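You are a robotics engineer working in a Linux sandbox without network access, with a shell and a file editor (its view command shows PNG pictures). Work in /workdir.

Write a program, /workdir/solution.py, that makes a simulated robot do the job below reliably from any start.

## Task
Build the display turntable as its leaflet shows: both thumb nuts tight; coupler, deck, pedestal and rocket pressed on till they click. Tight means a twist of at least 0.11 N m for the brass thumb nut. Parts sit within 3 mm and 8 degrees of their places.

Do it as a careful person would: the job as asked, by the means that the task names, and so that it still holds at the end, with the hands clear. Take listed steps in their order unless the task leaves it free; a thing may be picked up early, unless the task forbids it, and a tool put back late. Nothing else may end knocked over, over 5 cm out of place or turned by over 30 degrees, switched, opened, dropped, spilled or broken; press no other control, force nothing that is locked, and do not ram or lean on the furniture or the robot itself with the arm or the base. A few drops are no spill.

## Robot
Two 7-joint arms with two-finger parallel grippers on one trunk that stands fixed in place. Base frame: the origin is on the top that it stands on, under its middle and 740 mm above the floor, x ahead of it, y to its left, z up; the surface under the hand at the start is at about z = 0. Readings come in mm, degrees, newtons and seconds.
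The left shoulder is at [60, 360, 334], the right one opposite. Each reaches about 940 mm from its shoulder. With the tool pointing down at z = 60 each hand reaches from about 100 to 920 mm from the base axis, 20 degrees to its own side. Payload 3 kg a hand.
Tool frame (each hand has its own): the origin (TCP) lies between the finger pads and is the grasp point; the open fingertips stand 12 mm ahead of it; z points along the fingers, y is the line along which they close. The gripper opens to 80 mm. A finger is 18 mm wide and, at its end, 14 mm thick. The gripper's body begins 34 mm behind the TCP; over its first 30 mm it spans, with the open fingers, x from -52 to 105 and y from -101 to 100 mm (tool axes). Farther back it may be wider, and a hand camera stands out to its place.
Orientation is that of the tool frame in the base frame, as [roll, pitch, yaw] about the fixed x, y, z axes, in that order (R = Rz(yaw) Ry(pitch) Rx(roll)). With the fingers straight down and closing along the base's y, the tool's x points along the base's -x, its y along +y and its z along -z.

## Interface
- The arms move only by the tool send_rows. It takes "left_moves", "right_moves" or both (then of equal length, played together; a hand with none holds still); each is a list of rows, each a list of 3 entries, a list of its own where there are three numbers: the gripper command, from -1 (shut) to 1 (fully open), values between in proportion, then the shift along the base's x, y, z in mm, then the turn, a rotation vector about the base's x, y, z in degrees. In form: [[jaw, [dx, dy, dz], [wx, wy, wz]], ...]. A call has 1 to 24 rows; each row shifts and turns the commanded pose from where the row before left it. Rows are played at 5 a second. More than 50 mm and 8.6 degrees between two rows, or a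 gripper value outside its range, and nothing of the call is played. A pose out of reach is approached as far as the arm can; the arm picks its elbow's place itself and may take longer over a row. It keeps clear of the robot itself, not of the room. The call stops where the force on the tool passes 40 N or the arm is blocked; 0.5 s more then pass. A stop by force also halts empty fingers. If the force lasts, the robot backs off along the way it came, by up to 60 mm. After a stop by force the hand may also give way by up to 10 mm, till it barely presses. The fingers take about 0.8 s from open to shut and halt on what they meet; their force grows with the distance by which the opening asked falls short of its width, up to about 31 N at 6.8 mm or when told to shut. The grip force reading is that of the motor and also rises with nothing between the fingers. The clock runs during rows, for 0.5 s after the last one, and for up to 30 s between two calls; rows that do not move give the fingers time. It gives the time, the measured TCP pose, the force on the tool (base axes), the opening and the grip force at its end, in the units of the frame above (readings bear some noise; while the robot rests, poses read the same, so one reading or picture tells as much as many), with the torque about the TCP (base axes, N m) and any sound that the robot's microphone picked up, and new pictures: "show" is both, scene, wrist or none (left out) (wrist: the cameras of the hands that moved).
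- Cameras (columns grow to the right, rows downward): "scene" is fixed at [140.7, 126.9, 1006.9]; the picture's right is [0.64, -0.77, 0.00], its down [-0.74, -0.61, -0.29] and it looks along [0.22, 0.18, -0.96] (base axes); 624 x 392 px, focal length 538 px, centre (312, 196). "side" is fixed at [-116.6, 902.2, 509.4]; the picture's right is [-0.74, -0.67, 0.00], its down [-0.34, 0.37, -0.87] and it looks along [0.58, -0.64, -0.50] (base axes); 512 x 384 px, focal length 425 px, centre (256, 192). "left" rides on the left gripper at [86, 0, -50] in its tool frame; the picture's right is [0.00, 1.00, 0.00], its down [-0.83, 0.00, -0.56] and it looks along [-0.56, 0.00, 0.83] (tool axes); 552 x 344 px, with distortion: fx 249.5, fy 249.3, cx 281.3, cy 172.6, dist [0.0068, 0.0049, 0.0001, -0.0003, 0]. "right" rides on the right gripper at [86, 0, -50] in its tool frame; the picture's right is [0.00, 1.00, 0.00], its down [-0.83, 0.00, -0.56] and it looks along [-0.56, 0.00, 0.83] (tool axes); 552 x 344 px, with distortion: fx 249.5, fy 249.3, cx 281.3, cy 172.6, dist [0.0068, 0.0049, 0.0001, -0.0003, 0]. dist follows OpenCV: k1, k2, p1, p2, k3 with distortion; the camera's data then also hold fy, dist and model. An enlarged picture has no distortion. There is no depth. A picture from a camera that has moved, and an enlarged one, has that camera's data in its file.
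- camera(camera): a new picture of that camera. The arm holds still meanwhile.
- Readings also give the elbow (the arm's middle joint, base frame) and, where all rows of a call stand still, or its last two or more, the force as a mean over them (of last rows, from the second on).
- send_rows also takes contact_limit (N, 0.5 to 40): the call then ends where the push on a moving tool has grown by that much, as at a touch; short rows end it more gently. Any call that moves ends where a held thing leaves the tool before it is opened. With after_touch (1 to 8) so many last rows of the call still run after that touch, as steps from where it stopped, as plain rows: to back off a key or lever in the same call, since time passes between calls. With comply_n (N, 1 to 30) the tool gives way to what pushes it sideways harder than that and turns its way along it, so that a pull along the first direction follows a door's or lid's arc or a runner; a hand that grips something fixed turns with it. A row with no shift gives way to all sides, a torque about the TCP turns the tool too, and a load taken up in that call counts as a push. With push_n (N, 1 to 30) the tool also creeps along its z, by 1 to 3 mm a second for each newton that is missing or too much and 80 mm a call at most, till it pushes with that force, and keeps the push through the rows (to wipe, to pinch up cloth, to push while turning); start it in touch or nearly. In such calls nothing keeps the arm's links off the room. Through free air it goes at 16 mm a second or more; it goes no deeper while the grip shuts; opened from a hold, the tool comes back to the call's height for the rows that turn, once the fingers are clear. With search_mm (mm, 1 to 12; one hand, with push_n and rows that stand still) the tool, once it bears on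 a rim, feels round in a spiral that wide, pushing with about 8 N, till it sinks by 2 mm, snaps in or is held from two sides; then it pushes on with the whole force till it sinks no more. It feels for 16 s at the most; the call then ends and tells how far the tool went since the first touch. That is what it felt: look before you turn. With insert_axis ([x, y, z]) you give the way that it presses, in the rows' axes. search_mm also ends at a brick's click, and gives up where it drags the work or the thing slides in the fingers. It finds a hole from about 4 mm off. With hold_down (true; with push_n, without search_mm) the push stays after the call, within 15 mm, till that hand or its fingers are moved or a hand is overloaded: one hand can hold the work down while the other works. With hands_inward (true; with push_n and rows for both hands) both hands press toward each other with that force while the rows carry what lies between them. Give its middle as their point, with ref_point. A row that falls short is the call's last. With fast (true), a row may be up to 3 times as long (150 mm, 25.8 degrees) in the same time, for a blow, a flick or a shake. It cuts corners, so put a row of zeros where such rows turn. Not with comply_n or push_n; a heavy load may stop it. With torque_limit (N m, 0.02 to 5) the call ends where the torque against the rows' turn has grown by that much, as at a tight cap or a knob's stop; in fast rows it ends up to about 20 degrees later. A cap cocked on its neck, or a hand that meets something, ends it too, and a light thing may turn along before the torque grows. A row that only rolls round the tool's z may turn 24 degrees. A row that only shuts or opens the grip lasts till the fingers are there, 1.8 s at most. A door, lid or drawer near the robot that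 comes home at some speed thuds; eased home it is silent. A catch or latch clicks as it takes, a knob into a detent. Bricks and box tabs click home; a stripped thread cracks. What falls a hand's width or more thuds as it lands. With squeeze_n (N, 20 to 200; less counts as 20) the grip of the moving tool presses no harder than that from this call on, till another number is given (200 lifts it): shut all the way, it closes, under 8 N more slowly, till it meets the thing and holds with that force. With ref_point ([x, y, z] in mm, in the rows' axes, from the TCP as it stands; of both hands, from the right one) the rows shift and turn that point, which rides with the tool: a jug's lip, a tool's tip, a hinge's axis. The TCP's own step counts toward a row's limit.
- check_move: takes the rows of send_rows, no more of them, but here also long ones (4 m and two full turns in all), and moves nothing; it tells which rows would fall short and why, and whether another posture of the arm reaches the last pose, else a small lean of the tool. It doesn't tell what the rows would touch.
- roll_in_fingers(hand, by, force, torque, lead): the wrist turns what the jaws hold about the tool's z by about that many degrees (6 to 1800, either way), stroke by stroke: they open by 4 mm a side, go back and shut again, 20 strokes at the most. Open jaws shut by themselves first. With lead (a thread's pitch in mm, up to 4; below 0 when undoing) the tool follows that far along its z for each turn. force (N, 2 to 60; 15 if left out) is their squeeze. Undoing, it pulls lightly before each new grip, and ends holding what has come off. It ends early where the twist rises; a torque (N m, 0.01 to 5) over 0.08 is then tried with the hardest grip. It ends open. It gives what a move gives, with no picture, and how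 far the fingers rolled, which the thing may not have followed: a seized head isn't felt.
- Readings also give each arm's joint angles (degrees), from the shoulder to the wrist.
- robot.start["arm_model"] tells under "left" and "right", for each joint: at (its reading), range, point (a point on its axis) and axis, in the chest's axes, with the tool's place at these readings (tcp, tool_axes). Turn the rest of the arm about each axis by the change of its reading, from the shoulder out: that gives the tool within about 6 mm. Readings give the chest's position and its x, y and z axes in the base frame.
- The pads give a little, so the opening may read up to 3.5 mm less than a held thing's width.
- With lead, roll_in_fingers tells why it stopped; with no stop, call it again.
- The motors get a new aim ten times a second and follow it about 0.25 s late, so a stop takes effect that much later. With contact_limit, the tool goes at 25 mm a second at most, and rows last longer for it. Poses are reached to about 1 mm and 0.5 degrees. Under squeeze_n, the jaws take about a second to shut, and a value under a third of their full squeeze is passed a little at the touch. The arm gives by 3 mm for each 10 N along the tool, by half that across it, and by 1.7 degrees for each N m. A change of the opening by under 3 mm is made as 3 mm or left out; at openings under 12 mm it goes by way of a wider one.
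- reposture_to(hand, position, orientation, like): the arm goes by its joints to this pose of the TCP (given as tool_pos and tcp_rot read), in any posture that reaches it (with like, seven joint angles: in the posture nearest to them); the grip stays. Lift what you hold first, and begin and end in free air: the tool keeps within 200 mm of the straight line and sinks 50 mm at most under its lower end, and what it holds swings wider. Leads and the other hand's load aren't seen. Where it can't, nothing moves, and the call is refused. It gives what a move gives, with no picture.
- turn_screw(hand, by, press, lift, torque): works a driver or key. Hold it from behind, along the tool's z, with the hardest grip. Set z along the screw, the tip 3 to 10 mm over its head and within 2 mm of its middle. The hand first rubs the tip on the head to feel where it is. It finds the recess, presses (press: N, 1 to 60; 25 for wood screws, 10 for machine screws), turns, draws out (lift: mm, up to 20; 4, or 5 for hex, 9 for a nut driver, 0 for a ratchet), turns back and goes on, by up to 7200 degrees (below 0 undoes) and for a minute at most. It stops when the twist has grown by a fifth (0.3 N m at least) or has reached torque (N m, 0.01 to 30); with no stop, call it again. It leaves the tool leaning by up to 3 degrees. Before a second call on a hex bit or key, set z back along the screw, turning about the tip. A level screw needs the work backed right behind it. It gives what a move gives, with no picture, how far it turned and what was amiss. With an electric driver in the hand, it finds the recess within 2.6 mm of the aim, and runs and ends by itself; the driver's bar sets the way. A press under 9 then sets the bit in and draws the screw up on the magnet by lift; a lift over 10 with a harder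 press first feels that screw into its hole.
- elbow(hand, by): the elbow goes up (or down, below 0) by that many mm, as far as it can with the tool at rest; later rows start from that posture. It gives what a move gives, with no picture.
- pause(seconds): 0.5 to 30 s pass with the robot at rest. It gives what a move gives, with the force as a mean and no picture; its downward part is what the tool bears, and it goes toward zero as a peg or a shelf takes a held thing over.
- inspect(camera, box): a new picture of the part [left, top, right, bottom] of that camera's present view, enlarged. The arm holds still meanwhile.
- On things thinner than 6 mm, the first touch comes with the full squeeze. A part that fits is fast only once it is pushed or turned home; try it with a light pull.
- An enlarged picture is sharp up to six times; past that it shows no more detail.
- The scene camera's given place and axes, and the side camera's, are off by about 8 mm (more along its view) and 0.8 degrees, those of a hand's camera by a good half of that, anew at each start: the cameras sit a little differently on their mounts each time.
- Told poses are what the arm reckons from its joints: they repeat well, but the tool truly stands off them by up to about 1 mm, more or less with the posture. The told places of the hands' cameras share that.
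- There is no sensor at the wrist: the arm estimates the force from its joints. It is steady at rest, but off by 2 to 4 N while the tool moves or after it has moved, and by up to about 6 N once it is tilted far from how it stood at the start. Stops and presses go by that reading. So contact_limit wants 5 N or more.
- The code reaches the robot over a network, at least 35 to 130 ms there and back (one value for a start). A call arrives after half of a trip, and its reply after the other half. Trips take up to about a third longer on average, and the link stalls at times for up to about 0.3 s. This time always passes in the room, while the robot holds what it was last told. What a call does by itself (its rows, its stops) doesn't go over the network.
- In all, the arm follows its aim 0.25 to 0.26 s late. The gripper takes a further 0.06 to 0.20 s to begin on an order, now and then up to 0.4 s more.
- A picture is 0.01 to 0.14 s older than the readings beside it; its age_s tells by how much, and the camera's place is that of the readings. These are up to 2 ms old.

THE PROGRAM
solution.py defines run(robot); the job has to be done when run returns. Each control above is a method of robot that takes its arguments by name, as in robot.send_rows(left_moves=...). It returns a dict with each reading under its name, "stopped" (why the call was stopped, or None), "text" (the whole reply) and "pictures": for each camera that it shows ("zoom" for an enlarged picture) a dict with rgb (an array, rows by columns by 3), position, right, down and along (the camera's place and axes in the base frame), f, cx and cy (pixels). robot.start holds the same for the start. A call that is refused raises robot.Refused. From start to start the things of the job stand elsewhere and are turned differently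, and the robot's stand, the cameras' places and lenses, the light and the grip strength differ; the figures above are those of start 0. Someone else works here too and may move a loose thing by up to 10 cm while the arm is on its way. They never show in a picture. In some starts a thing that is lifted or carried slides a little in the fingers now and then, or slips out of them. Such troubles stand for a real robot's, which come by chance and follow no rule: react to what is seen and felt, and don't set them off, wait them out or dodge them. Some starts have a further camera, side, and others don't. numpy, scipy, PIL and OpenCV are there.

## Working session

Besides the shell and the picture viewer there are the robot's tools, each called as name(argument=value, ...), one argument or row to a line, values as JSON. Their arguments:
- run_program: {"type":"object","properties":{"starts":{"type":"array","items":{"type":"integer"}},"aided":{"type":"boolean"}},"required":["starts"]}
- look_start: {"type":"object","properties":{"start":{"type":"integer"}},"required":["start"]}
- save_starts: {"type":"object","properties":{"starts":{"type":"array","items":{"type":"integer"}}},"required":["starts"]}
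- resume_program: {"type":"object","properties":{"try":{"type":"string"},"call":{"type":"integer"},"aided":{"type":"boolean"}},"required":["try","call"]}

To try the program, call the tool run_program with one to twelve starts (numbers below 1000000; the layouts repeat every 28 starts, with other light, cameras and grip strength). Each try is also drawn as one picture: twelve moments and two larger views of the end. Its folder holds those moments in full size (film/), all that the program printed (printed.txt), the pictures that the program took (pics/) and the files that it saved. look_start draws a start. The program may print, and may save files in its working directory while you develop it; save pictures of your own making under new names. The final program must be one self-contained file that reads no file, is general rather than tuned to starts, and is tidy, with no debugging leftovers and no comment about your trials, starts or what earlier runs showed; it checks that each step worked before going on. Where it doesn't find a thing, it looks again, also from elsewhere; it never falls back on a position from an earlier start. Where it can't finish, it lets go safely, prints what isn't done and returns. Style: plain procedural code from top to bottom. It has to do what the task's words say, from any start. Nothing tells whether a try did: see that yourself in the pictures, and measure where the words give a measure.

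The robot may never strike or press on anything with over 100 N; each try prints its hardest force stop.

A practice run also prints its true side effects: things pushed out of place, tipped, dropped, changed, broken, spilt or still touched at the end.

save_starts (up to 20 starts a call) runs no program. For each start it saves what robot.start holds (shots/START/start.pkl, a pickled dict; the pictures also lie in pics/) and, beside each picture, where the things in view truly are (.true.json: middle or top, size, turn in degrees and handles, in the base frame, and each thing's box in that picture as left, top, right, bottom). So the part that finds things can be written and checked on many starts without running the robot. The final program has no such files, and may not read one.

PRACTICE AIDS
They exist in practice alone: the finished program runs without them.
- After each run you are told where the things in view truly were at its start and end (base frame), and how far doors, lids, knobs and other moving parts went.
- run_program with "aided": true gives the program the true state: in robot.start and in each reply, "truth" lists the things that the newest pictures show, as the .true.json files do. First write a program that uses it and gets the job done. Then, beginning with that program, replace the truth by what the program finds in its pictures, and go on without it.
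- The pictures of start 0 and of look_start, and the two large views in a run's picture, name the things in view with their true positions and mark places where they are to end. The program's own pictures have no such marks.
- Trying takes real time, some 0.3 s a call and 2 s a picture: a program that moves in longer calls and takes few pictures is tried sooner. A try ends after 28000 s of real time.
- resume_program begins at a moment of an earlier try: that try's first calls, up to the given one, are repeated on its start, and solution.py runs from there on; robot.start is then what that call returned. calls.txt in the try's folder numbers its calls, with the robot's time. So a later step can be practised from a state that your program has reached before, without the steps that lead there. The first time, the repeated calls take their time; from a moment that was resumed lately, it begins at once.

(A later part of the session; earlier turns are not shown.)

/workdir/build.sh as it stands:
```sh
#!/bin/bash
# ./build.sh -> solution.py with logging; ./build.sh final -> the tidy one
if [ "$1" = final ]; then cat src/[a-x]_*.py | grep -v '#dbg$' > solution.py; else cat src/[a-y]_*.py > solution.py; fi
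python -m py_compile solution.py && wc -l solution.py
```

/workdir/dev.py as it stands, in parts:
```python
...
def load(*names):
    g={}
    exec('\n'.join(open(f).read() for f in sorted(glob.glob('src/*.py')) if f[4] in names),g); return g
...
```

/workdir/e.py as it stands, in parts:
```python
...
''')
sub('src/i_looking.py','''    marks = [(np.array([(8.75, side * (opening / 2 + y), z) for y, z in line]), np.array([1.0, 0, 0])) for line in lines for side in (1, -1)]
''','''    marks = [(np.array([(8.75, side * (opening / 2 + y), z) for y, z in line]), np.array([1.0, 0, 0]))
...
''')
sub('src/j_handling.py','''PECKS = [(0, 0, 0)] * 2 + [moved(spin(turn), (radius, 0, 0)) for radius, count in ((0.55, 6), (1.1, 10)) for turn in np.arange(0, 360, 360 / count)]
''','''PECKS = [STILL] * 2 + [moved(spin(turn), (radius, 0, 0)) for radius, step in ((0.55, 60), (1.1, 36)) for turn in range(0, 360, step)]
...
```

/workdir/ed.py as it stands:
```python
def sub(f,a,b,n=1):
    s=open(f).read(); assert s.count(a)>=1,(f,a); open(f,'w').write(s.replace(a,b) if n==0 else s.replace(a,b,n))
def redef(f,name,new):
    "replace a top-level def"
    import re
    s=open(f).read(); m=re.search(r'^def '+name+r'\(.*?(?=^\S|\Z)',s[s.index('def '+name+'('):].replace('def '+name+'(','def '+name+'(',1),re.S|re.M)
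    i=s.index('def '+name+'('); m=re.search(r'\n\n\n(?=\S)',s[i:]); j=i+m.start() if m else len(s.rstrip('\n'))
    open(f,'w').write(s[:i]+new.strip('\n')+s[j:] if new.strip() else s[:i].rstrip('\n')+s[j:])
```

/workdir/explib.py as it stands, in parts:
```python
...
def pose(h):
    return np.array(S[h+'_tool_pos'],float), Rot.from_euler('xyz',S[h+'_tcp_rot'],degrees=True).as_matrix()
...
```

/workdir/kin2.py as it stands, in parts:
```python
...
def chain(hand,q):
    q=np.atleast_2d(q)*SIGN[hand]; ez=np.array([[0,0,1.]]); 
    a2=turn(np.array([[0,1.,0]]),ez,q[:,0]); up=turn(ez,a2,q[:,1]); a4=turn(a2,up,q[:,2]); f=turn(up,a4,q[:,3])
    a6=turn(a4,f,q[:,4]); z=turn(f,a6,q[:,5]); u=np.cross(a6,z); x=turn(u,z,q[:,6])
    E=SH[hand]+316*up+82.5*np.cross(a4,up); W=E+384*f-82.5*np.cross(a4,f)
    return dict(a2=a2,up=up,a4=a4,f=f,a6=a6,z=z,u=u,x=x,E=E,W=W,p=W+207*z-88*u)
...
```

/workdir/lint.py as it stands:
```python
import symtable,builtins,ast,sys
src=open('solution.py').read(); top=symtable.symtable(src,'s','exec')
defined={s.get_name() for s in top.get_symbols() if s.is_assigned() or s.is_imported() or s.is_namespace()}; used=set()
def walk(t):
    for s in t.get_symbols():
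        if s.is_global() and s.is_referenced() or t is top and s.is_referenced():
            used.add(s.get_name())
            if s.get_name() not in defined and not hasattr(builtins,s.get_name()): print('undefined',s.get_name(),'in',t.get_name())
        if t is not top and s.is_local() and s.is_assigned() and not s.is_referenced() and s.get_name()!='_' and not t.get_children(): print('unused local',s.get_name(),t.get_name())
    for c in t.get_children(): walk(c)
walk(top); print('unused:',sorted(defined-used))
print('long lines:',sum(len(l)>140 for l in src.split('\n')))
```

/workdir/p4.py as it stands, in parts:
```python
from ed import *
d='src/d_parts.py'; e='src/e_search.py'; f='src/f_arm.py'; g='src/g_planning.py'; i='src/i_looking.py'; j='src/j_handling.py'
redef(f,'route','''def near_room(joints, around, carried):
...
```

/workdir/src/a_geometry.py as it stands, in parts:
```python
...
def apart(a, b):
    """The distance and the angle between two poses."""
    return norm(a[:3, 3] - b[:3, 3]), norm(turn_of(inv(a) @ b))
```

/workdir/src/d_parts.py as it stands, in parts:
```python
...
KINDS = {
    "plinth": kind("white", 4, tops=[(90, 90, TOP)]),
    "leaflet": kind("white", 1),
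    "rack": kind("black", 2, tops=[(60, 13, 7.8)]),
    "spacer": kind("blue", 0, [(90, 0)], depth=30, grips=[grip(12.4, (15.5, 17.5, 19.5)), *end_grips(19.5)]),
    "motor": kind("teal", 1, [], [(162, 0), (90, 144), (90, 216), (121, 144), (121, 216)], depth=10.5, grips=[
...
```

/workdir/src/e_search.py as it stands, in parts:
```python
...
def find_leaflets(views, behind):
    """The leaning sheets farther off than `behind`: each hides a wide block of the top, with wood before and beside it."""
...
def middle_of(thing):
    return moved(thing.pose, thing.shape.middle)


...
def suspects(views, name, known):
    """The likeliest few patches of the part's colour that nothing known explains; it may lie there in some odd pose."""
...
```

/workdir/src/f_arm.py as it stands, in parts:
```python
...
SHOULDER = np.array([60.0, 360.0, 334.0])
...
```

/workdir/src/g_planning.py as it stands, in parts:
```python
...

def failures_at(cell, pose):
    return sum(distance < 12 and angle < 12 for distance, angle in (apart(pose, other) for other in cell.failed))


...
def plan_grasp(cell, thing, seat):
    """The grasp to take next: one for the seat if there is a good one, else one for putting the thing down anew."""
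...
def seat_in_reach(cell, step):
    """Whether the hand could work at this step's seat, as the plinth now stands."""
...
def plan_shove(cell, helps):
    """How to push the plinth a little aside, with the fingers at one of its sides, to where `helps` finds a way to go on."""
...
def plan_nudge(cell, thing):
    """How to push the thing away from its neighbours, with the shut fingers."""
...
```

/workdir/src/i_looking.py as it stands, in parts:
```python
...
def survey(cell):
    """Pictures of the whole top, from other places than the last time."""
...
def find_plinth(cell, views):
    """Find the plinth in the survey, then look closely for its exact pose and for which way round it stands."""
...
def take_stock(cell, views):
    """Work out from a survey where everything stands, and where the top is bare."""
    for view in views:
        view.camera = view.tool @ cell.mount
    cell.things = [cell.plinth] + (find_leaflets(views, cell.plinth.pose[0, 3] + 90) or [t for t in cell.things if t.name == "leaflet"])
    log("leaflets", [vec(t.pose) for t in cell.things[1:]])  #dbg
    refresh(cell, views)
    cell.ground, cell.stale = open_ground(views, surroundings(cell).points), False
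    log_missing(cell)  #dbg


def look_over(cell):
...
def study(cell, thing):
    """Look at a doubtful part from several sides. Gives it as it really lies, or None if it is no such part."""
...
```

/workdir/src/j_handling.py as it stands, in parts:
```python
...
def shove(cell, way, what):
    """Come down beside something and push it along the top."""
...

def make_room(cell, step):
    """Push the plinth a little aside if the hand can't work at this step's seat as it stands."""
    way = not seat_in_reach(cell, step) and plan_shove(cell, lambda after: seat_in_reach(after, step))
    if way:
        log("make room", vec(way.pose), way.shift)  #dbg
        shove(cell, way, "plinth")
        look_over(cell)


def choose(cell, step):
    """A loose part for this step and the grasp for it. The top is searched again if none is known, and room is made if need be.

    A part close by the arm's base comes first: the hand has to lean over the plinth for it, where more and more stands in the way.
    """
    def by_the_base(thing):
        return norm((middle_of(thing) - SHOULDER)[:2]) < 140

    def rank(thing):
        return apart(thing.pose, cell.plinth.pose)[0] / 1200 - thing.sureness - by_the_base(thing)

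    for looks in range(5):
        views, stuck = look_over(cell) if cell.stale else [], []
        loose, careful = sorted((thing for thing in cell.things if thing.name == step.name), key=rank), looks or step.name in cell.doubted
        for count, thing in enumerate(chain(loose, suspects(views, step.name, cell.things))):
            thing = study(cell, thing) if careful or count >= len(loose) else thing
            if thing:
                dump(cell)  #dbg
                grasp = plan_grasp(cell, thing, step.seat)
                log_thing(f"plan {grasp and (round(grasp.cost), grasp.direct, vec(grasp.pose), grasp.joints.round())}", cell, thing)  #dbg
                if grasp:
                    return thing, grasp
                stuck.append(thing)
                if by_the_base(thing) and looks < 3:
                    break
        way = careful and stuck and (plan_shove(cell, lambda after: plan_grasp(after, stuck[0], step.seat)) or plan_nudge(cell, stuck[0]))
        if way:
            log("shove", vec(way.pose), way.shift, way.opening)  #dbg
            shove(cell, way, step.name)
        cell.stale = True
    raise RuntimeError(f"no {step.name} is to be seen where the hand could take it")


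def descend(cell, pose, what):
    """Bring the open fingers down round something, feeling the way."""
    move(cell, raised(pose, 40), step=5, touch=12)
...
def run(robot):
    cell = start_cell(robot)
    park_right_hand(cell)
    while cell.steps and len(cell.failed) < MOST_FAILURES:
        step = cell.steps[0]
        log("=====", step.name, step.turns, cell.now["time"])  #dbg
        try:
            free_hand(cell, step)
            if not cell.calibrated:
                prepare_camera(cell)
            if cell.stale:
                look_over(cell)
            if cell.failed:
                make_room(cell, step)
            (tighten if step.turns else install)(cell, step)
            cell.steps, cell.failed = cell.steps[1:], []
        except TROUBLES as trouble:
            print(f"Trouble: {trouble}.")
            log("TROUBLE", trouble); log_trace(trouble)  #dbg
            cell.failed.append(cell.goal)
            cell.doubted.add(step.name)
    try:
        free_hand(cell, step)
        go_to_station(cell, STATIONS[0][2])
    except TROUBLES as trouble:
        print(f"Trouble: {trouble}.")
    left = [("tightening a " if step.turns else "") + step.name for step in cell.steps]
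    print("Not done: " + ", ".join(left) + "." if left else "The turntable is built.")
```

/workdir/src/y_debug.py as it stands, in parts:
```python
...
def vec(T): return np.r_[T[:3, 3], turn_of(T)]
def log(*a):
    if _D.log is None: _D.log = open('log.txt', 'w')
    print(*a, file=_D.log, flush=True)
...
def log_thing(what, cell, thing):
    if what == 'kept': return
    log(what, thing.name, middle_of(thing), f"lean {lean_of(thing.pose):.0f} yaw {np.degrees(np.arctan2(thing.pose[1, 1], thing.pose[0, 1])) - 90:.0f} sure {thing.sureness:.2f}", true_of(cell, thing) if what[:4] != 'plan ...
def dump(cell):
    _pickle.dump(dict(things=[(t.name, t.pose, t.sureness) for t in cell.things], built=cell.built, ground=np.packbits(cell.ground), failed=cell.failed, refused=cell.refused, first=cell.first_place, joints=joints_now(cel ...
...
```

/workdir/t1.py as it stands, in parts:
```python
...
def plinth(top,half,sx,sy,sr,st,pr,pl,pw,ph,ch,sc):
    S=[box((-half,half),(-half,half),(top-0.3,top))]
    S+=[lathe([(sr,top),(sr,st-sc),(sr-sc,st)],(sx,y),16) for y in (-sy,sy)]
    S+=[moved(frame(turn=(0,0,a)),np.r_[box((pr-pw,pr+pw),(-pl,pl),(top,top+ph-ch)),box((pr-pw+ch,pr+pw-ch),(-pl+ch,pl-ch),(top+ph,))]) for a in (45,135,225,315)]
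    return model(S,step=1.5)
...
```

```bash
cd /workdir; export OMP_NUM_THREADS=1 OPENBLAS_NUM_THREADS=1; python - <<'E'
from ed import *
f='src/j_handling.py'
redef(f,'make_room','''
def make_room(cell, helps):
    """Push the plinth a little aside, if there is a place for it where `helps` finds a way to go on."""
    way = plan_shove(cell, helps)
    if way:
        log("make room", vec(way.pose), way.shift)  #dbg
        shove(cell, way, "plinth")
        find_plinth(cell, survey(cell))
    return bool(way)
''')
redef(f,'choose','''
def choose(cell, step):
    """A loose part for this step and the grasp for it. The top is searched again if none is known, and room is made if need be.

    A part close by the arm's base comes first: the hand has to lean over the plinth for it, where more and more stands in the way.
    """
    def rank(thing):
        return apart(thing.pose, cell.plinth.pose)[0] / 1200 - thing.sureness - by_the_base(thing)

    def grasp_after_shove(thing):
        return make_room(cell, lambda after: plan_grasp(after, thing, step.seat)) and plan_grasp(cell, thing, step.seat)

    for looks in range(5):
        views, stuck = look_over(cell) if cell.stale else [], []
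        loose, careful = sorted((thing for thing in cell.things if thing.name == step.name), key=rank), looks or step.name in cell.doubted
        for count, thing in enumerate(chain(loose, suspects(views, step.name, cell.things))):
            thing = study(cell, thing) if careful or count >= len(loose) or by_the_base(thing) else thing
            if thing:
                dump(cell)  #dbg
                grasp = plan_grasp(cell, thing, step.seat) or by_the_base(thing) and grasp_after_shove(thing)
                log_thing(f"plan {grasp and (round(grasp.cost), grasp.direct, vec(grasp.pose), grasp.joints.round())}", cell, thing)  #dbg
                if grasp:
                    return thing, grasp
                stuck.append(thing)
        if careful and stuck:
            grasp = grasp_after_shove(stuck[0])
            if grasp:
                return stuck[0], grasp
            way = plan_nudge(cell, stuck[0])
            if way:
                log("nudge", vec(way.pose), way.shift, way.opening)  #dbg
                shove(cell, way, step.name)
        cell.stale = True
    raise RuntimeError(f"no {step.name} is to be seen where the hand could take it")
''')
sub(f,'''            if cell.failed:
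                make_room(cell, step)
''','''            if cell.failed and not seat_in_reach(cell, step):
                make_room(cell, lambda after: seat_in_reach(after, step))
''')
f='src/i_looking.py'
sub(f,'''    """Work out from a survey where everything stands, and where the top is bare."""
    for view in views:
        view.camera = view.tool @ cell.mount
    cell.things = [cell.plinth] + (find_leaflets(views, cell.plinth.pose[0, 3] + 90) or [t for t in cell.things if t.name == "leaflet"])
    log("leaflets", [vec(t.pose) for t in cell.things[1:]])  #dbg
''','''    """Work out from a survey where everything stands, and where the top is bare. Not every survey shows what lies by the arm's base."""
    for view in views:
        view.camera = view.tool @ cell.mount
    leaflets = find_leaflets(views, cell.plinth.pose[0, 3] + 90) or [thing for thing in cell.things if thing.name == "leaflet"]
    log("leaflets", [vec(t.pose) for t in leaflets])  #dbg
    cell.things = [cell.plinth, *leaflets, *(thing for thing in cell.things if KINDS[thing.name].grips and by_the_base(thing))]
''')
sub('src/g_planning.py','''def failures_at(cell, pose):''','''def by_the_base(thing):
    return norm((middle_of(thing) - SHOULDER)[:2]) < 140


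def failures_at(cell, pose):''')
E
./build.sh final; python lint.py | tail -5; ./build.sh; grep -n -A12 'def in_sight' src/e_search.py; grep -n -v '^  #' runs/049_start414/log.txt | grep -v -E '^[0-9]+:(track|sharpen|gap|twist|leaflets|fingers|level| +off)' | sed -n '/^828/,$p' | cut -c1-170 | head -60
python - <<'E'
import json,glob,numpy as np
for s in range(28):
    fs=glob.glob(f'shots/{s}/**/*.true.json',recursive=True); seen={}
    for f in fs:
        d=json.load(open(f)); d=d if isinstance(d,list) else d.get('things',d)
        for t in d:
            c=t.get('centre')
            if c and np.hypot(c[0]-60,c[1]-360)<175: seen[t['name'],tuple(c)]=round(np.hypot(c[0]-60,c[1]-360))
    if seen: print(s,seen)
E
```

```text
1984 solution.py
unused local level closing_ways
unused local axis closing_ways
unused local side finger_marks
unused: ['falls_of', 'run']
long lines: 0
2063 solution.py
265:def in_sight(view, thing, others):
266-    """Whether the view would show nearly all of the thing."""
267-    points = moved(thing.pose, thing.shape.corners)
268-    clear = cv2.remap(view.clear, np.float32(project(view, points))[None], None, cv2.INTER_NEAREST)[0] > 0
269-    for other in others:
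270-        if other is not thing and clear.mean() > 0.85:
271-            clear &= ~hidden(other.shape, moved(inv(other.pose), points + 0.5 * UP), moved(inv(other.pose), view.camera[:3, 3]))
272-    return clear.mean() > 0.85 and near_enough(view, thing)
273-
274-
275-def crossing(views, poses, point):
276-    """Where a model's point truly is, if each view sees it in the direction that its pose tells."""
277-    eyes = [view.camera[:3, 3] for view in views]
828:set down [ 339.58   -7.57   29.9  -135.24  -43.94  -78.08] [ 79.  14.  -8. 133. -58.  73. -33.] True
832:lost post [459.88 238.67  20.51] lean 0 yaw 5 sure 0.12 T?
833:new post [463.2  253.37  10.  ] lean 90 yaw 76 sure 0.26 T?
844:lost post [351.45  -4.26  20.51] lean 0 yaw 34 sure 0.19 T?
845:new post [349.82  -0.94  20.51] lean 0 yaw 39 sure 0.53 T?
848:plan (16, True, array([349.82,  -0.94,  19.  ,  77.84, 162.3 ,  -0.  ]), array([ 53.,   1.,  -1., 144.,   0.,  35.,  -0.])) post [349.82  -0.94  20.51] lean 0 yaw 39 
855:close 0.85 post [347.8   -0.66  20.51] lean 0 yaw 39 sure 0.54 T?
868:mount [ 386.75  100.85   45.83  -70.86 -165.46    0.  ] [ 40.  -6.  -2. 153.  -0.  33.  -8.] 6
872:hold post [-0.17 -0.53 -1.07 -0.14  0.38  0.41] 0.82
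878:hold post [-0.02  0.06 -0.03  0.17  0.03  0.  ] 0.78
888:hold post [-0.01 -0.01  0.01 -0.03  0.02 -0.05] 0.76
903:seen post [ 0.38 -0.3  -0.52 -0.    0.    0.37] 0.83 T?
904:===== post False 1285.7
907:plan (33, True, array([496.13, 251.99,  19.5 ,  53.25, 171.94,  -0.  ]), array([ 15.,  -1.,  -1., 147.,  -0.,  35., -20.])) post [496.13 251.99  20.51] lean 0 yaw -21
913:lost post [462.94 253.18  10.  ] lean 90 yaw 81 sure 0.04 T?
914:new post [457.02 235.47  20.51] lean 0 yaw 4 sure 0.39 T?
915:close 0.83 post [496.56 248.45  20.51] lean 0 yaw -217 sure 0.67 T?
919:plan (35, True, array([496.56, 248.45,  24.5 ,  56.94, 170.76,  -0.  ]), array([ 18.,  -1.,  -4., 146.,  -0.,  35., -22.])) post [496.56 248.45  20.51] lean 0 yaw -21
924:close 0.84 post [496.26 248.58  20.51] lean 0 yaw -217 sure 0.68 T?
937:mount [ 387.57  196.08   51.03  -70.73 -165.52    0.  ] [ 29. -14.  -2. 162.  -1.  33. -19.] 5
941:hold post [-0.45 -0.07 -1.01 -0.19  0.18  1.02] 0.72
947:hold post [-0.08 -0.01 -0.14  0.05 -0.12  0.28] 0.7
962:seen post [ 0.2  -0.07 -1.05  0.    0.    0.99] 0.79 T?
963:===== post False 1332.1
966:plan (52, True, array([456.71, 235.53,  19.5 ,  -6.75, 179.87,   0.  ]), array([ 16.,  -6.,   2., 153.,   0.,  33.,  21.])) post [456.71 235.53  20.51] lean 0 yaw 4 s
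972:close 0.86 post [456.26 235.85  20.51] lean 0 yaw 5 sure 0.67 T?
985:mount [292.75 198.11  46.62 167.04  67.06  -0.  ] [  73.   14.  -45.  147. -157.  -25.   52.] 41
986:refused [ 15.  -6.   2. 153.   0.  34.  22.] [  61.    3.  -36.  148. -122.  -18.   39.] 4 reposture_to was refused: it found no way there; nothing moved
988:refused [ 33.  -2. -11. 151. -60.   8.  29.] [  61.    3.  -36.  148. -122.  -18.   39.] 3 reposture_to was refused: it found no way there; nothing moved
992:hold post [ 1.45 -0.13 -1.6  -0.26  0.42  0.93] 0.66
998:hold post [ 0.03  0.01 -0.06  0.02  0.12 -0.04] 0.67
1013:seen post [-0.17  0.43 -0.4   0.   -0.    0.75] 0.78 T?
1014:===== post False 1375.4
1017:plan (34, True, array([ 452.72,  370.96,   19.  , -111.03,  141.67,    0.  ]), array([ -2., -10.,   1., 157.,   0.,  33.,  74.])) post [452.72 370.96  20.51] lean 0 
1024:close 0.89 post [453.9  368.44  20.51] lean 0 yaw -194 sure 0.61 T?
1037:mount [ 291.45  103.89   45.18   67.24 -166.97    0.  ] [ 49. -18.  -1. 165.  -1.  33.  92.] 13
1041:hold post [-0.16 -0.98 -1.46  0.05  0.19  0.7 ] 0.78
1047:hold post [ 0.01  0.13  0.04  0.04 -0.03  0.24] 0.79
1062:seen post [-0.02 -0.27 -0.77 -0.    0.    0.49] 0.83 T?
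1063:===== coupler False 1417.5
1066:plan (13, True, array([ 477.51,  463.06,   26.5 , -106.61,  145.03,    0.  ]), array([-14.,  -4.,   0., 150.,   0.,  34.,  59.])) coupler [477.51 463.06  12.75] lean
1072:close 0.85 coupler [478.93 462.81  12.75] lean 0 yaw -2 sure 0.53 T?
1085:mount [ 339.1   150.33   82.06  107.98 -144.01    0.  ] [ 35. -17.   2. 165.   1.  33. 110.] 12
1089:hold coupler [ 0.23 -0.09 -1.05  0.09 -0.38 -0.1 ] 0.74
1095:hold coupler [ 0.05  0.15 -0.06  0.18 -0.02  0.07] 0.78
1116:seen coupler [-0.48 -0.43  0.21 -0.    0.   -0.12] 0.9 T?
1117:===== deck False 1461.4
1120:plan (41, True, array([159.7 ,  -8.74,  17.  ,  68.88, 166.3 ,  -0.  ]), array([ 34.,   2.,  40., 159.,  -4.,  19.,  32.])) deck [159.7   -8.74   9.3 ] lean 0 yaw 0 
1126:close 0.84 deck [155.1   -7.99   9.3 ] lean 0 yaw 0 sure 0.77 T?
1139:mount [ 340.15  150.18   85.58   -2.2  -179.99    0.  ] [ 40. -17.  -4. 165.  -2.  33.  37.] 14
1143:hold deck [-0.34  0.21 -1.16 -0.11  0.18 -0.  ] 0.89
1149:hold deck [ 0.01 -0.01  0.02  0.01  0.02  0.  ] 0.89
1159:hold deck [-0.    0.    0.   -0.01 -0.01 -0.  ] 0.89
1195:seen deck [-0.    0.01 -0.05 -0.    0.   -0.  ] 0.86 T?
1196:===== pedestal False 1515.9
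1199:plan (21, True, array([286.53, -98.5 ,  15.  ,  46.59, 173.87,  -0.  ]), array([ 62.,   8.,   2., 135.,  -0.,  38.,  34.])) pedestal [286.53 -98.5   20.5 ] lean 0 ya
1205:close 0.76 pedestal [ 285.49 -100.69   20.5 ] lean 0 yaw 0 sure 0.43 T?
1218:mount [ 339.18  149.85   86.93   21.63 -178.7     0.  ] [ 35. -18.   3. 165.   2.  33.  50.] 21
1222:hold pedestal [-0.58  0.17 -1.67 -0.2   0.13  0.  ] 0.77
1228:hold pedestal [-0.11  0.09  0.08  0.08 -0.02 -0.  ] 0.71
0 {('cross coupler', (150.0, 502.0, 13.0)): 168}
1 {('nylon spacer', (182.0, 264.0, 10.0)): 155, ('brass thumb nut', (129.0, 459.0, 7.0)): 121}
2 {('cross coupler', (104.0, 487.0, 13.0)): 134}
3 {('teal gear motor', (185.0, 444.0, 18.0)): 151, ('roller post', (197.0, 283.0, 21.0)): 157}
4 {('cross coupler', (122.0, 503.0, 13.0)): 156}
5 {('cross coupler', (200.0, 377.0, 13.0)): 141}
6 {('cross coupler', (205.0, 431.0, 13.0)): 161}
7 {('cross coupler', (212.0, 365.0, 13.0)): 152}
8 {('roller post', (169.0, 402.0, 21.0)): 117}
9 {('roller post', (119.0, 483.0, 21.0)): 136}
10 {('teal gear motor', (185.0, 286.0, 18.0)): 145, ('cross coupler', (183.0, 453.0, 13.0)): 154}
11 {('cross coupler', (212.0, 387.0, 13.0)): 154}
13 {('cross coupler', (189.0, 464.0, 13.0)): 166}
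14 {('roller post', (131.0, 216.0, 21.0)): 161}
15 {('brass thumb nut', (159.0, 265.0, 7.0)): 137, ('cross coupler', (193.0, 364.0, 13.0)): 133}
16 {('teal gear motor', (233.0, 350.0, 18.0)): 173, ('cross coupler', (174.0, 472.0, 13.0)): 160}
18 {('teal gear motor', (198.0, 273.0, 18.0)): 163, ('cross coupler', (216.0, 395.0, 13.0)): 160}
19 {('brass thumb nut', (192.0, 298.0, 7.0)): 146}
20 {('cross coupler', (193.0, 361.0, 13.0)): 133}
21 {('brass thumb nut', (233.0, 336.0, 7.0)): 175, ('cross coupler', (180.0, 424.0, 13.0)): 136}
22 {('roller post', (160.0, 313.0, 21.0)): 110}
23 {('roller post', (214.0, 388.0, 21.0)): 157, ('brass thumb nut', (182.0, 236.0, 7.0)): 174}
24 {('brass thumb nut', (161.0, 229.0, 7.0)): 165}
26 {('teal gear motor', (204.0, 287.0, 18.0)): 161, ('cross coupler', (229.0, 405.0, 13.0)): 175}
27 {('teal gear motor', (193.0, 274.0, 18.0)): 158, ('cross coupler', (223.0, 417.0, 13.0)): 173}
```

```bash
cd /workdir; python - <<'E'
from ed import *
sub('src/g_planning.py','SHOULDER)[:2]) < 140','SHOULDER)[:2]) < 128')
E
./build.sh
```

```text
2063 solution.py
```

run_program(
  starts=[386,442,470,393,400],
)

```text
start 386: the program ran to its end; ended at 6285 s after 2322 calls; force stops 0; side effects: none; picture: runs/050_start386/film.png
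truly, at the start (base frame, mm): square turntable plinth middle [339.0, 192.0, 28.0], turned -88.0 degrees; teal gear motor middle [304.0, 415.0, 18.0], turned 15.0 degrees; nylon spacer middle [501.0, 212.0, 10.0], turned -48.0 degrees; nylon spacer middle [342.0, 332.0, 10.0], turned -166.0 degrees; roller post middle [160.0, 313.0, 21.0], turned 178.0 degrees; roller post middle [457.0, 235.0, 21.0], turned 3.0 degrees; roller post middle [497.0, 248.0, 21.0], turned 141.0 degrees; roller post middle [454.0, 369.0, 21.0], turned 165.0 degrees; brass thumb nut middle [477.0, 328.0, 7.0], turned -48.0 degrees; brass thumb nut middle [491.0, 140.0, 7.0], turned -98.0 degrees; cross coupler middle [479.0, 463.0, 13.0], turned -93.0 degrees; round card deck middle [155.0, -8.0, 10.0], turned 86.0 degrees; round pedestal middle [285.0, -101.0, 21.0], turned 23.0 degrees; model rocket middle [429.0, -14.0, 15.0], turned 99.0 degrees; wiring chart middle [634.0, -520.0, 133.0], turned -90.0 degrees; pin rack middle [390.0, 375.0, 7.0], turned -90.0 degrees
truly, at the end (base frame, mm): square turntable plinth middle [340.0, 188.0, 28.0], turned -97.0 degrees; teal gear motor middle [337.0, 163.0, 46.0], turned -97.0 degrees; nylon spacer middle [307.0, 179.0, 37.0], turned -11.0 degrees; nylon spacer middle [369.0, 171.0, 37.0], turned -53.0 degrees; roller post middle [160.0, 313.0, 21.0], turned 178.0 degrees; roller post middle [297.0, 241.0, 48.0], turned -142.0 degrees; roller post middle [393.0, 231.0, 48.0], turned 129.0 degrees; roller post middle [381.0, 135.0, 48.0], turned -142.0 degrees; brass thumb nut middle [307.0, 178.0, 55.0], turned -57.0 degrees; brass thumb nut middle [369.0, 171.0, 55.0], turned -130.0 degrees; cross coupler middle [479.0, 463.0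, 13.0], turned -93.0 degrees; round card deck middle [155.0, -8.0, 10.0], turned 86.0 degrees; round pedestal middle [285.0, -101.0, 21.0], turned 23.0 degrees; model rocket middle [429.0, -14.0, 15.0], turned 99.0 degrees; turntable leaflet middle [634.0, 170.0, 133.0], turned -90.0 degrees; motor test rig middle [350.0, -520.0, 30.0], turned -90.0 degrees
Trouble: no post is to be seen where the hand could take it.
Trouble: no post is to be seen where the hand could take it.
Trouble: no post is to be seen where the hand could take it.
Trouble: there is no clear way for the arm.
Trouble: no post is to be seen where the hand could take it.
Trouble: no post is to be seen where the hand could take it.
Trouble: no post is to be seen where the hand could take it.
Trouble: no post is to be seen where the hand could take it.
Not done: post, coupler, deck, pedestal, rocket.

start 442: the program ran to its end; ended at 1279 s after 805 calls; force stops 0; side effects: tt roller0 is still touched; picture: runs/050_start442/film.png
truly, at the start (base frame, mm): square turntable plinth middle [339.0, 192.0, 28.0], turned -88.0 degrees; teal gear motor middle [304.0, 415.0, 18.0], turned 15.0 degrees; nylon spacer middle [501.0, 212.0, 10.0], turned -48.0 degrees; nylon spacer middle [342.0, 332.0, 10.0], turned -166.0 degrees; roller post middle [160.0, 313.0, 21.0], turned 178.0 degrees; roller post middle [457.0, 235.0, 21.0], turned 3.0 degrees; roller post middle [497.0, 248.0, 21.0], turned 141.0 degrees; roller post middle [454.0, 369.0, 21.0], turned 165.0 degrees; brass thumb nut middle [477.0, 328.0, 7.0], turned -48.0 degrees; brass thumb nut middle [491.0, 140.0, 7.0], turned -98.0 degrees; cross coupler middle [479.0, 463.0, 13.0], turned -93.0 degrees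; round card deck middle [155.0, -8.0, 10.0], turned 86.0 degrees; round pedestal middle [285.0, -101.0, 21.0], turned 23.0 degrees; model rocket middle [429.0, -14.0, 15.0], turned 99.0 degrees; wiring chart middle [634.0, -520.0, 133.0], turned -90.0 degrees; white banana plug middle [482.0, -318.0, 6.0], turned 0.0 degrees
truly, at the end (base frame, mm): square turntable plinth middle [339.0, 154.0, 28.0], turned -91.0 degrees; teal gear motor middle [339.0, 128.0, 46.0], turned -91.0 degrees; nylon spacer middle [371.0, 139.0, 37.0], turned -65.0 degrees; nylon spacer middle [308.0, 141.0, 37.0], turned -16.0 degrees; roller post middle [136.0, -148.0, 163.0], turned -132.0 degrees; roller post middle [457.0, 235.0, 21.0], turned 3.0 degrees; roller post middle [497.0, 248.0, 21.0], turned 141.0 degrees; roller post middle [454.0, 369.0, 21.0], turned 165.0 degrees; brass thumb nut middle [308.0, 140.0, 55.0], turned -52.0 degrees; brass thumb nut middle [371.0, 140.0, 55.0], turned -126.0 degrees; cross coupler middle [479.0, 463.0, 13.0], turned -93.0 degrees; round card deck middle [155.0, -8.0, 10.0], turned 86.0 degrees; round pedestal middle [285.0, -101.0, 21.0], turned 23.0 degrees; model rocket middle [429.0, -14.0, 15.0], turned 99.0 degrees; yellow patch lead middle [285.0, -222.0, 3.0]; yellow banana plug middle [264.0, -318.0, 6.0], turned 0.0 degrees
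Trouble: there is no place to put the post down.
Trouble: there is no place to put the post down.
Trouble: there is no place to put the post down.
Not done: post, post, post, post, coupler, deck, pedestal, rocket.

start 470: the program ran to its end; ended at 1596 s after 1031 calls; force stops 0; side effects: none; picture: runs/050_start470/film.png
truly, at the start (base frame, mm): square turntable plinth middle [339.0, 192.0, 28.0], turned -88.0 degrees; teal gear motor middle [304.0, 415.0, 18.0], turned 15.0 degrees; nylon spacer middle [501.0, 212.0, 10.0], turned -48.0 degrees; nylon spacer middle [342.0, 332.0, 10.0], turned -166.0 degrees; roller post middle [160.0, 313.0, 21.0], turned 178.0 degrees; roller post middle [457.0, 235.0, 21.0], turned 3.0 degrees; roller post middle [497.0, 248.0, 21.0], turned 141.0 degrees; roller post middle [454.0, 369.0, 21.0], turned 165.0 degrees; brass thumb nut middle [477.0, 328.0, 7.0], turned -48.0 degrees; brass thumb nut middle [491.0, 140.0, 7.0], turned -98.0 degrees; cross coupler middle [479.0, 463.0, 13.0], turned -93.0 degrees; round card deck middle [155.0, -8.0, 10.0], turned 86.0 degrees; round pedestal middle [285.0, -101.0, 21.0], turned 23.0 degrees; model rocket middle [429.0, -14.0, 15.0], turned 99.0 degrees; wiring chart middle [634.0, -520.0, 133.0], turned -90.0 degrees; white banana plug middle [482.0, -318.0, 6.0], turned 0.0 degrees
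truly, at the end (base frame, mm): square turntable plinth middle [338.0, 151.0, 28.0], turned -92.0 degrees; teal gear motor middle [337.0, 126.0, 46.0], turned -92.0 degrees; nylon spacer middle [368.0, 136.0, 37.0], turned -68.0 degrees; nylon spacer middle [307.0, 139.0, 37.0], turned -33.0 degrees; roller post middle [289.0, 105.0, 48.0], turned 133.0 degrees; roller post middle [384.0, 101.0, 48.0], turned 44.0 degrees; roller post middle [292.0, 201.0, 48.0], turned -137.0 degrees; roller post middle [388.0, 197.0, 48.0], turned 133.0 degrees; brass thumb nut middle [306.0, 139.0, 55.0], turned -28.0 degrees; brass thumb nut middle [369.0, 136.0, 55.0], turned -131.0 degrees; cross coupler middle [338.0, 151.0, 68.0], turned -92.0 degrees; round card deck middle [338.0, 151.0, 79.0], turned 114.0 degrees; round pedestal middle [338.0, 151.0, 93.0], turned 51.0 degrees; model rocket middle [338.0, 151.0, 146.0], turned -2.0 degrees; turntable leaflet middle [634.0, 170.0, 133.0], turned -90.0 degrees; motor test rig middle [350.0, -520.0, 30.0], turned -90.0 degrees
Trouble: the fingers have not closed on the nut as they should.
The turntable is built.

start 393: the program ran to its end; ended at 1676 s after 1048 calls; force stops 0; side effects: none; picture: runs/050_start393/film.png
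truly, at the start (base frame, mm): square turntable plinth middle [346.0, 360.0, 28.0], turned -87.0 degrees; teal gear motor middle [301.0, 520.0, 18.0], turned -101.0 degrees; nylon spacer middle [492.0, 605.0, 10.0], turned 16.0 degrees; nylon spacer middle [182.0, 264.0, 10.0], turned -3.0 degrees; roller post middle [172.0, 583.0, 21.0], turned -20.0 degrees; roller post middle [420.0, 490.0, 21.0], turned -11.0 degrees; roller post middle [496.0, 426.0, 21.0], turned 149.0 degrees; roller post middle [211.0, 479.0, 21.0], turned 44.0 degrees; brass thumb nut middle [129.0, 459.0, 7.0], turned -44.0 degrees; brass thumb nut middle [444.0, 594.0, 7.0], turned -151.0 degrees; cross coupler middle [297.0, 649.0, 13.0], turned 22.0 degrees; round card deck middle [286.0, 149.0, 10.0], turned -82.0 degrees; round pedestal middle [581.0, 153.0, 21.0], turned -65.0 degrees; model rocket middle [468.0, 92.0, 15.0], turned 92.0 degrees; pin rack middle [390.0, 575.0, 7.0], turned -90.0 degrees; turntable leaflet middle [630.0, 427.0, 133.0], turned -89.0 degrees
truly, at the end (base frame, mm): square turntable plinth middle [350.0, 357.0, 28.0], turned -94.0 degrees; teal gear motor middle [348.0, 331.0, 46.0], turned -94.0 degrees; nylon spacer middle [317.0, 345.0, 37.0], turned 118.0 degrees; nylon spacer middle [380.0, 341.0, 37.0], turned 111.0 degrees; roller post middle [299.0, 312.0, 48.0], turned -49.0 degrees; roller post middle [401.0, 401.0, 48.0], turned -49.0 degrees; roller post middle [305.0, 408.0, 48.0], turned 41.0 degrees; roller post middle [395.0, 305.0, 48.0], turned 41.0 degrees; brass thumb nut middle [380.0, 341.0, 55.0], turned -96.0 degrees; brass thumb nut middle [317.0, 345.0, 55.0], turned -66.0 degrees; cross coupler middle [350.0, 356.0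, 68.0], turned -4.0 degrees; round card deck middle [350.0, 356.0, 79.0], turned -176.0 degrees; round pedestal middle [350.0, 356.0, 93.0], turned -24.0 degrees; model rocket middle [350.0, 356.0, 146.0], turned -3.0 degrees; white patch lead middle [461.0, -22.0, 3.0]; blue patch lead middle [373.0, -22.0, 3.0]
Trouble: the fingers have not closed on the deck as they should.
The turntable is built.

start 400: the program ran to its end; ended at 1583 s after 1029 calls; force stops 0; side effects: none; picture: runs/050_start400/film.png
truly, at the start (base frame, mm): square turntable plinth middle [314.0, 158.0, 28.0], turned -87.0 degrees; teal gear motor middle [289.0, 333.0, 18.0], turned -98.0 degrees; nylon spacer middle [468.0, 305.0, 10.0], turned -141.0 degrees; nylon spacer middle [437.0, 220.0, 10.0], turned 47.0 degrees; roller post middle [556.0, 442.0, 21.0], turned -93.0 degrees; roller post middle [460.0, 268.0, 21.0], turned -141.0 degrees; roller post middle [483.0, 201.0, 21.0], turned 43.0 degrees; roller post middle [169.0, 402.0, 21.0], turned 82.0 degrees; brass thumb nut middle [487.0, 371.0, 7.0], turned -151.0 degrees; brass thumb nut middle [361.0, 294.0, 7.0], turned -68.0 degrees; cross coupler middle [298.0, 447.0, 13.0], turned -81.0 degrees; round card deck middle [243.0, -46.0, 10.0], turned -10.0 degrees; round pedestal middle [401.0, -80.0, 21.0], turned -78.0 degrees; model rocket middle [480.0, 65.0, 15.0], turned 156.0 degrees; pin rack middle [390.0, 375.0, 7.0], turned -90.0 degrees; turntable leaflet middle [634.0, 170.0, 133.0], turned -90.0 degrees
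truly, at the end (base frame, mm): square turntable plinth middle [313.0, 159.0, 28.0], turned -89.0 degrees; teal gear motor middle [314.0, 134.0, 46.0], turned -89.0 degrees; nylon spacer middle [282.0, 145.0, 37.0], turned -140.0 degrees; nylon spacer middle [346.0, 146.0, 37.0], turned 32.0 degrees; roller post middle [264.0, 206.0, 48.0], turned 47.0 degrees; roller post middle [360.0, 208.0, 48.0], turned 137.0 degrees; roller post middle [362.0, 112.0, 48.0], turned 46.0 degrees; roller post middle [266.0, 110.0, 48.0], turned -44.0 degrees; brass thumb nut middle [282.0, 144.0, 55.0], turned -167.0 degrees; brass thumb nut middle [345.0, 146.0, 55.0], turned -162.0 degrees; cross coupler middle [314.0, 159.0, 68.0], turned 92.0 degrees; round card deck middle [314.0, 159.0, 79.0], turned -9.0 degrees; round pedestal middle [314.0, 159.0, 93.0], turned -77.0 degrees; model rocket middle [314.0, 159.0, 146.0], turned 2.0 degrees; turntable leaflet middle [634.0, 170.0, 133.0], turned -90.0 degrees; motor test rig middle [350.0, -520.0, 30.0], turned -90.0 degrees
Trouble: the fingers have not closed on the nut as they should.
Trouble: something is in the way of the fingers at the post.
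The turntable is built.
```

```bash
cd /workdir; for s in 386 442; do echo == $s; grep -n -v '^  #' runs/050_start$s/log.txt | grep -v -E '^[0-9]+:(track|sharpen|gap|twist|leaflets|fingers|level| +off|new)' | awk '/===== post/{p=1} p' | cut -c1-200 | head -24; done; ls runs/050_start386/*.pkl | grep cell | head -12;  ls runs/050_start442/*.pkl | grep cell; cat src/h_motion.py
```

```text
== 386
627:===== post False 824.6
632:study 0.62 post [161.1  314.61  20.51] lean 0 yaw -182 sure 0.48 T?
633:plan False post [161.1  314.61  20.51] lean 0 yaw -182 sure 0.48 
634:plan (25, True, array([454.41, 368.06,  19.  , 142.87, 109.49,  -0.  ]), array([   2.,  -10.,   -4.,  157.,   -1.,   33., -105.])) post [454.41 368.06  20.51] lean 0 yaw -195 sure 0.61 
640:close 0.87 post [454.5  368.98  20.51] lean 0 yaw -196 sure 0.62 T?
653:mount [381.79 134.42  45.45  79.16 161.66  -0.  ] [ 35. -10.   0. 157.   0.  33. -17.] 8
657:hold post [ 0.09  0.99 -0.87 -0.09  0.23 -0.12] 0.79
663:hold post [ 0.03  0.07 -0.07 -0.06  0.01 -0.25] 0.72
678:seen post [-0.03 -0.01 -0.6  -0.    0.    0.35] 0.84 T?
679:===== post False 906.0
684:study 0.61 post [160.93 314.59  20.51] lean 0 yaw -182 sure 0.47 T?
685:plan False post [160.93 314.59  20.51] lean 0 yaw -182 sure 0.47 
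686:plan (59, True, array([496.74, 247.38,  29.5 ,  61.04, 169.34,  -0.  ]), array([ 14.,  -1.,   0., 146.,   0.,  35., -25.])) post [496.74 247.38  20.51] lean 0 yaw -220 sure 0.44 
692:close 0.84 post [496.83 247.44  20.51] lean 0 yaw -219 sure 0.69 T?
705:mount [393.62 229.46  56.21  79.32 161.58  -0.  ] [ 18. -16.   3. 163.   2.  33. -32.] 3
709:hold post [-0.49  0.09 -1.04  0.08  0.05  0.17] 0.68
715:hold post [-0.23  0.19 -0.37  0.13 -0.45 -0.9 ] 0.73
725:hold post [ 0.04  0.02  0.02  0.04  0.04 -0.11] 0.74
768:seen post [ 0.14  0.06 -0.47 -0.   -0.    0.75] 0.79 T?
769:===== post False 1004.0
774:study 0.60 post [161.22 314.7   20.51] lean 0 yaw -2 sure 0.46 T?
775:plan False post [161.22 314.7   20.51] lean 0 yaw -2 sure 0.46 
776:plan (64, True, array([456.95, 235.44,  24.5 , 179.96,   4.02,  -0.  ]), array([  19.,   -6.,   -1.,  153.,   -0.,   33., -160.])) post [456.95 235.44  20.51] lean 0 yaw 3 sure 0.47 
782:close 0.80 post [457.91 234.91  20.51] lean 0 yaw 2 sure 0.56 T?
== 442
732:===== post False 967.5
737:study 0.65 post [160.64 314.41  20.51] lean 0 yaw -1 sure 0.49 T?
738:make room [ 340.84  302.49   23.33  118.67 -119.82   15.62] [ -0.46 -48.    -0.  ]
767:plinth [339.44 153.92  -0.49   0.    -0.   -90.62] [0.7, 0.7, 0.71, 0.92] T?
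768:plan (241, False, array([ 172.14,  309.42,   27.75,  -24.49, -118.03,  -14.14]), array([ 26., -13.,  -3., 166.,  -0.,  87.,   1.])) post [160.64 314.41  20.51] lean 0 yaw -1 sure 0.49 
774:close 0.77 post [158.47 313.82  20.51] lean 0 yaw -1 sure 0.61 T?
787:hold post [-4.81 -1.6   4.22 -2.69  4.95 -0.13] 0.36
788:set down [ 334.03   -5.14   25.21 -139.43  -45.3   -72.58] [ 74.  11.  -4. 135. -56.  69. -35.] True
802:hold post [ 0.1  -0.06  1.41  0.06  0.88  0.29] 0.31
803:set down [ 334.42   -4.88   24.06 -140.25  -45.57  -71.46] [ 73.  11.  -3. 135. -56.  68. -35.] True
817:hold post [-1.48  0.02 -0.08 -0.18  3.89 -0.16] 0.29
818:set down [ 352.45  -62.43   24.06  -77.09 -106.1   -39.28] [ 61.  39.  -2.  87. -10. 107. -11.] True
832:hold post [-1.57  0.05 -0.47 -0.36  4.16 -0.21] 0.32
833:set down [ 289.55   -9.72   25.56 -124.95  -72.14  -58.27] [ 53.  16.  20. 126. -39.  82. -25.] True
847:TROUBLE there is no place to put the post down
848:===== post False 1149.5
849:hold post [-0.1  -0.02  0.22  0.14  0.21  0.07] 0.32
850:set down [ 285.77    1.2    25.36 -157.83  -16.59  -73.6 ] [ 92.  -1. -19. 150. -71.  54. -38.] True
864:hold post [-0.03  0.01 -0.27 -0.05  0.12 -0.02] 0.32
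865:set down [ 285.78    1.22   25.65 -157.83  -16.59  -73.6 ] [ 91.  -1. -19. 150. -71.  54. -38.] True
879:hold post [ 0.01 -0.02  0.46  0.05 -0.13  0.01] 0.31
880:set down [354.68 -33.96  25.16 103.32 -93.03  48.18] [ 53.   3.  -2. 146. 117.  28.  37.] True
895:hold post [-0.03  0.    0.37  0.06 -0.05  0.23] 0.26
896:set down [354.68 -33.96  25.16 103.32 -93.03  48.18] [ 53.   3.  -2. 146. 117.  28.  37.] True
runs/050_start386/cell_0032.pkl
runs/050_start386/cell_0071.pkl
runs/050_start386/cell_0108.pkl
runs/050_start386/cell_0146.pkl
runs/050_start386/cell_0188.pkl
runs/050_start386/cell_0207.pkl
runs/050_start386/cell_0536.pkl
runs/050_start386/cell_0577.pkl
runs/050_start386/cell_0637.pkl
runs/050_start386/cell_0680.pkl
runs/050_start386/cell_0711.pkl
runs/050_start386/cell_0764.pkl
runs/050_start442/cell_0032.pkl
runs/050_start442/cell_0075.pkl
runs/050_start442/cell_0114.pkl
runs/050_start442/cell_0152.pkl
runs/050_start442/cell_0200.pkl
runs/050_start442/cell_0221.pkl
runs/050_start442/cell_0617.pkl
runs/050_start442/cell_0671.pkl
runs/050_start442/cell_0682.pkl
runs/050_start442/cell_0693.pkl
runs/050_start442/cell_0704.pkl
runs/050_start442/cell_0715.pkl
runs/050_start442/cell_0726.pkl
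runs/050_start442/cell_0737.pkl
runs/050_start442/cell_0749.pkl
runs/050_start442/cell_0760.pkl
runs/050_start442/cell_0771.pkl
runs/050_start442/cell_0782.pkl
runs/050_start442/cell_0793.pkl


# ---------------------------------------------------------------- moving

STILL = (0, 0, 0)
PARKING_PLACE = (400, -500, 425)


def call(cell, control, **arguments):
    """Use one of the robot's controls, keep what it reads and hears, and notice a part that has got away."""
    try:
        reply = getattr(cell.robot, control)(**arguments)
    except cell.robot.Refused as refusal:
        raise RuntimeError(f"{control} was refused: {refusal}") from refusal
    cell.now.update(reply)
    cell.heard += reply["text"].partition("heard:")[2].partition("\n")[0]
    cell.at_rest = control in ("pause", "inspect")
    log_call(cell, control, arguments, reply)  #dbg
    if cell.held and ("left the tool" in reply["text"] or cell.now["left_opening"] < cell.held.grip.width - 4.5):
        name, cell.held, cell.stale, cell.aim = cell.held.name, None, True, tool_now(cell)
        raise RuntimeError(f"the {name} has slipped out of the fingers")
    return reply


def tool_now(cell, hand="left"):
    turn = Rotation.from_euler("xyz", cell.now[hand + "_tcp_rot"], degrees=True)
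    return frame(cell.now[hand + "_tool_pos"], turn.as_rotvec(degrees=True))


def row(opening, shift=STILL, turn=STILL):
    return [float(np.clip(opening / 40 - 1, -1, 1)), [float(v) for v in shift], [float(v) for v in turn]]


def play(cell, rows, **options):
    """Play these rows with the left hand; tells whether it was not stopped."""
    return not any(call(cell, "send_rows", left_moves=rows[k:k + 24], **options)["stopped"] for k in range(0, len(rows), 24))


def set_jaws(cell, opening):
    cell.opening = opening
    if abs(opening - cell.now["left_opening"]) > 1:
        play(cell, [row(opening)])


def move(cell, pose, step=30, touch=None):
    """Go straight to the pose; with `touch`, stop at a push of so many newtons. Tells whether the hand got there."""
    shift, turn = pose[:3, 3] - cell.aim[:3, 3], turn_of(pose @ inv(cell.aim))
    if norm(shift) < 0.01 and norm(turn) < 0.01:
        return True
    count = int(max(norm(shift) / step, norm(turn) / 7)) + 1
    played = play(cell, [row(cell.opening, shift / count, turn / count)] * count, **({"contact_limit": touch} if touch else {}))
    distance, angle = apart(tool_now(cell), pose)
    arrived = played and distance < 3 and angle < 2.5
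    cell.aim = pose if arrived else tool_now(cell)
    log("   off aim", vec(tool_now(cell) @ inv(frame(pose[:3, 3]) @ frame(turn=turn_of(pose))))[3:], tool_now(cell)[:3, 3] - pose[:3, 3], arrived)  #dbg
    return arrived


def push(cell, force, **options):
    """Bear straight down with this force."""
    play(cell, [row(cell.opening)] * 4, push_n=force, insert_axis=[0, 0, -1], **options)
    cell.aim = tool_now(cell)


def load_points(cell):
    """A few points of what the hand holds, in the tool frame."""
    if not cell.held:
        return np.zeros((0, 3))
    corners = cell.held.shape.corners
    return moved(cell.held.hold, corners[::max(1, len(corners) // 24)])


def swing(cell, joints, halvings=4):
    """One move by the joints. With a load the robot refuses moves that tilt it on the way, so these are cut in halves."""
    pose = links(joints[None])[3][0]
    orientation = Rotation.from_matrix(pose[:3, :3]).as_euler("xyz", degrees=True)
    try:
        call(cell, "reposture_to", hand="left", position=pose[:3, 3].tolist(), orientation=orientation.tolist(), like=joints.tolist())
    except RuntimeError as trouble:
        cell.aim = cell.entry = cell.hover = tool_now(cell)
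        if not isinstance(trouble.__cause__, cell.robot.Refused):
            raise
        log("refused", joints_now(cell).round(), joints.round(), halvings, trouble)  #dbg
        if not (halvings and cell.held):
            cell.refused.append(joints)
            raise
        swing(cell, (joints_now(cell) + joints) / 2, halvings - 1)
        return swing(cell, joints, halvings - 1)
    distance, angle = apart(tool_now(cell), pose)
    cell.aim = cell.entry = cell.hover = pose if distance < 3 else tool_now(cell)
    if distance > 20 or angle > 10:
        cell.refused.append(joints)
        raise RuntimeError("the arm has stopped short")


def travel(cell, goal):
    """Take the arm through free air to this posture."""
    for joints in route(goal, surroundings(cell), load_points(cell)):
        swing(cell, joints)


def hover_over(cell, way):
    cell.goal = way.pose
    travel(cell, way.joints)
    cell.hover = way.hover
    if not move(cell, way.hover):
        raise RuntimeError("the hand can't get over its goal")


def lift(cell):
    """Go straight up, slowly at first, to the height at which the hand hovered."""
    for height, step in ((min(cell.aim[2, 3] + 16, cell.hover[2, 3]), 6), (cell.hover[2, 3], 20)):
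        if height > cell.aim[2, 3] + 2:
            move(cell, raised(cell.aim, height - cell.aim[2, 3]), step)


def leave(cell):
    """Go up and out the way the hand came."""
    lift(cell)
    move(cell, cell.entry, step=20)


def park_right_hand(cell):
    """Take the right hand, which is not needed, up and out of the way."""
    shift = PARKING_PLACE - tool_now(cell, "right")[:3, 3] - 90 * UP
    count = int(norm(shift) / 40) + 1
    call(cell, "send_rows", right_moves=[row(WIDE_OPEN, 30 * UP)] * 3)
    call(cell, "send_rows", right_moves=[row(WIDE_OPEN, shift / count)] * count)
```

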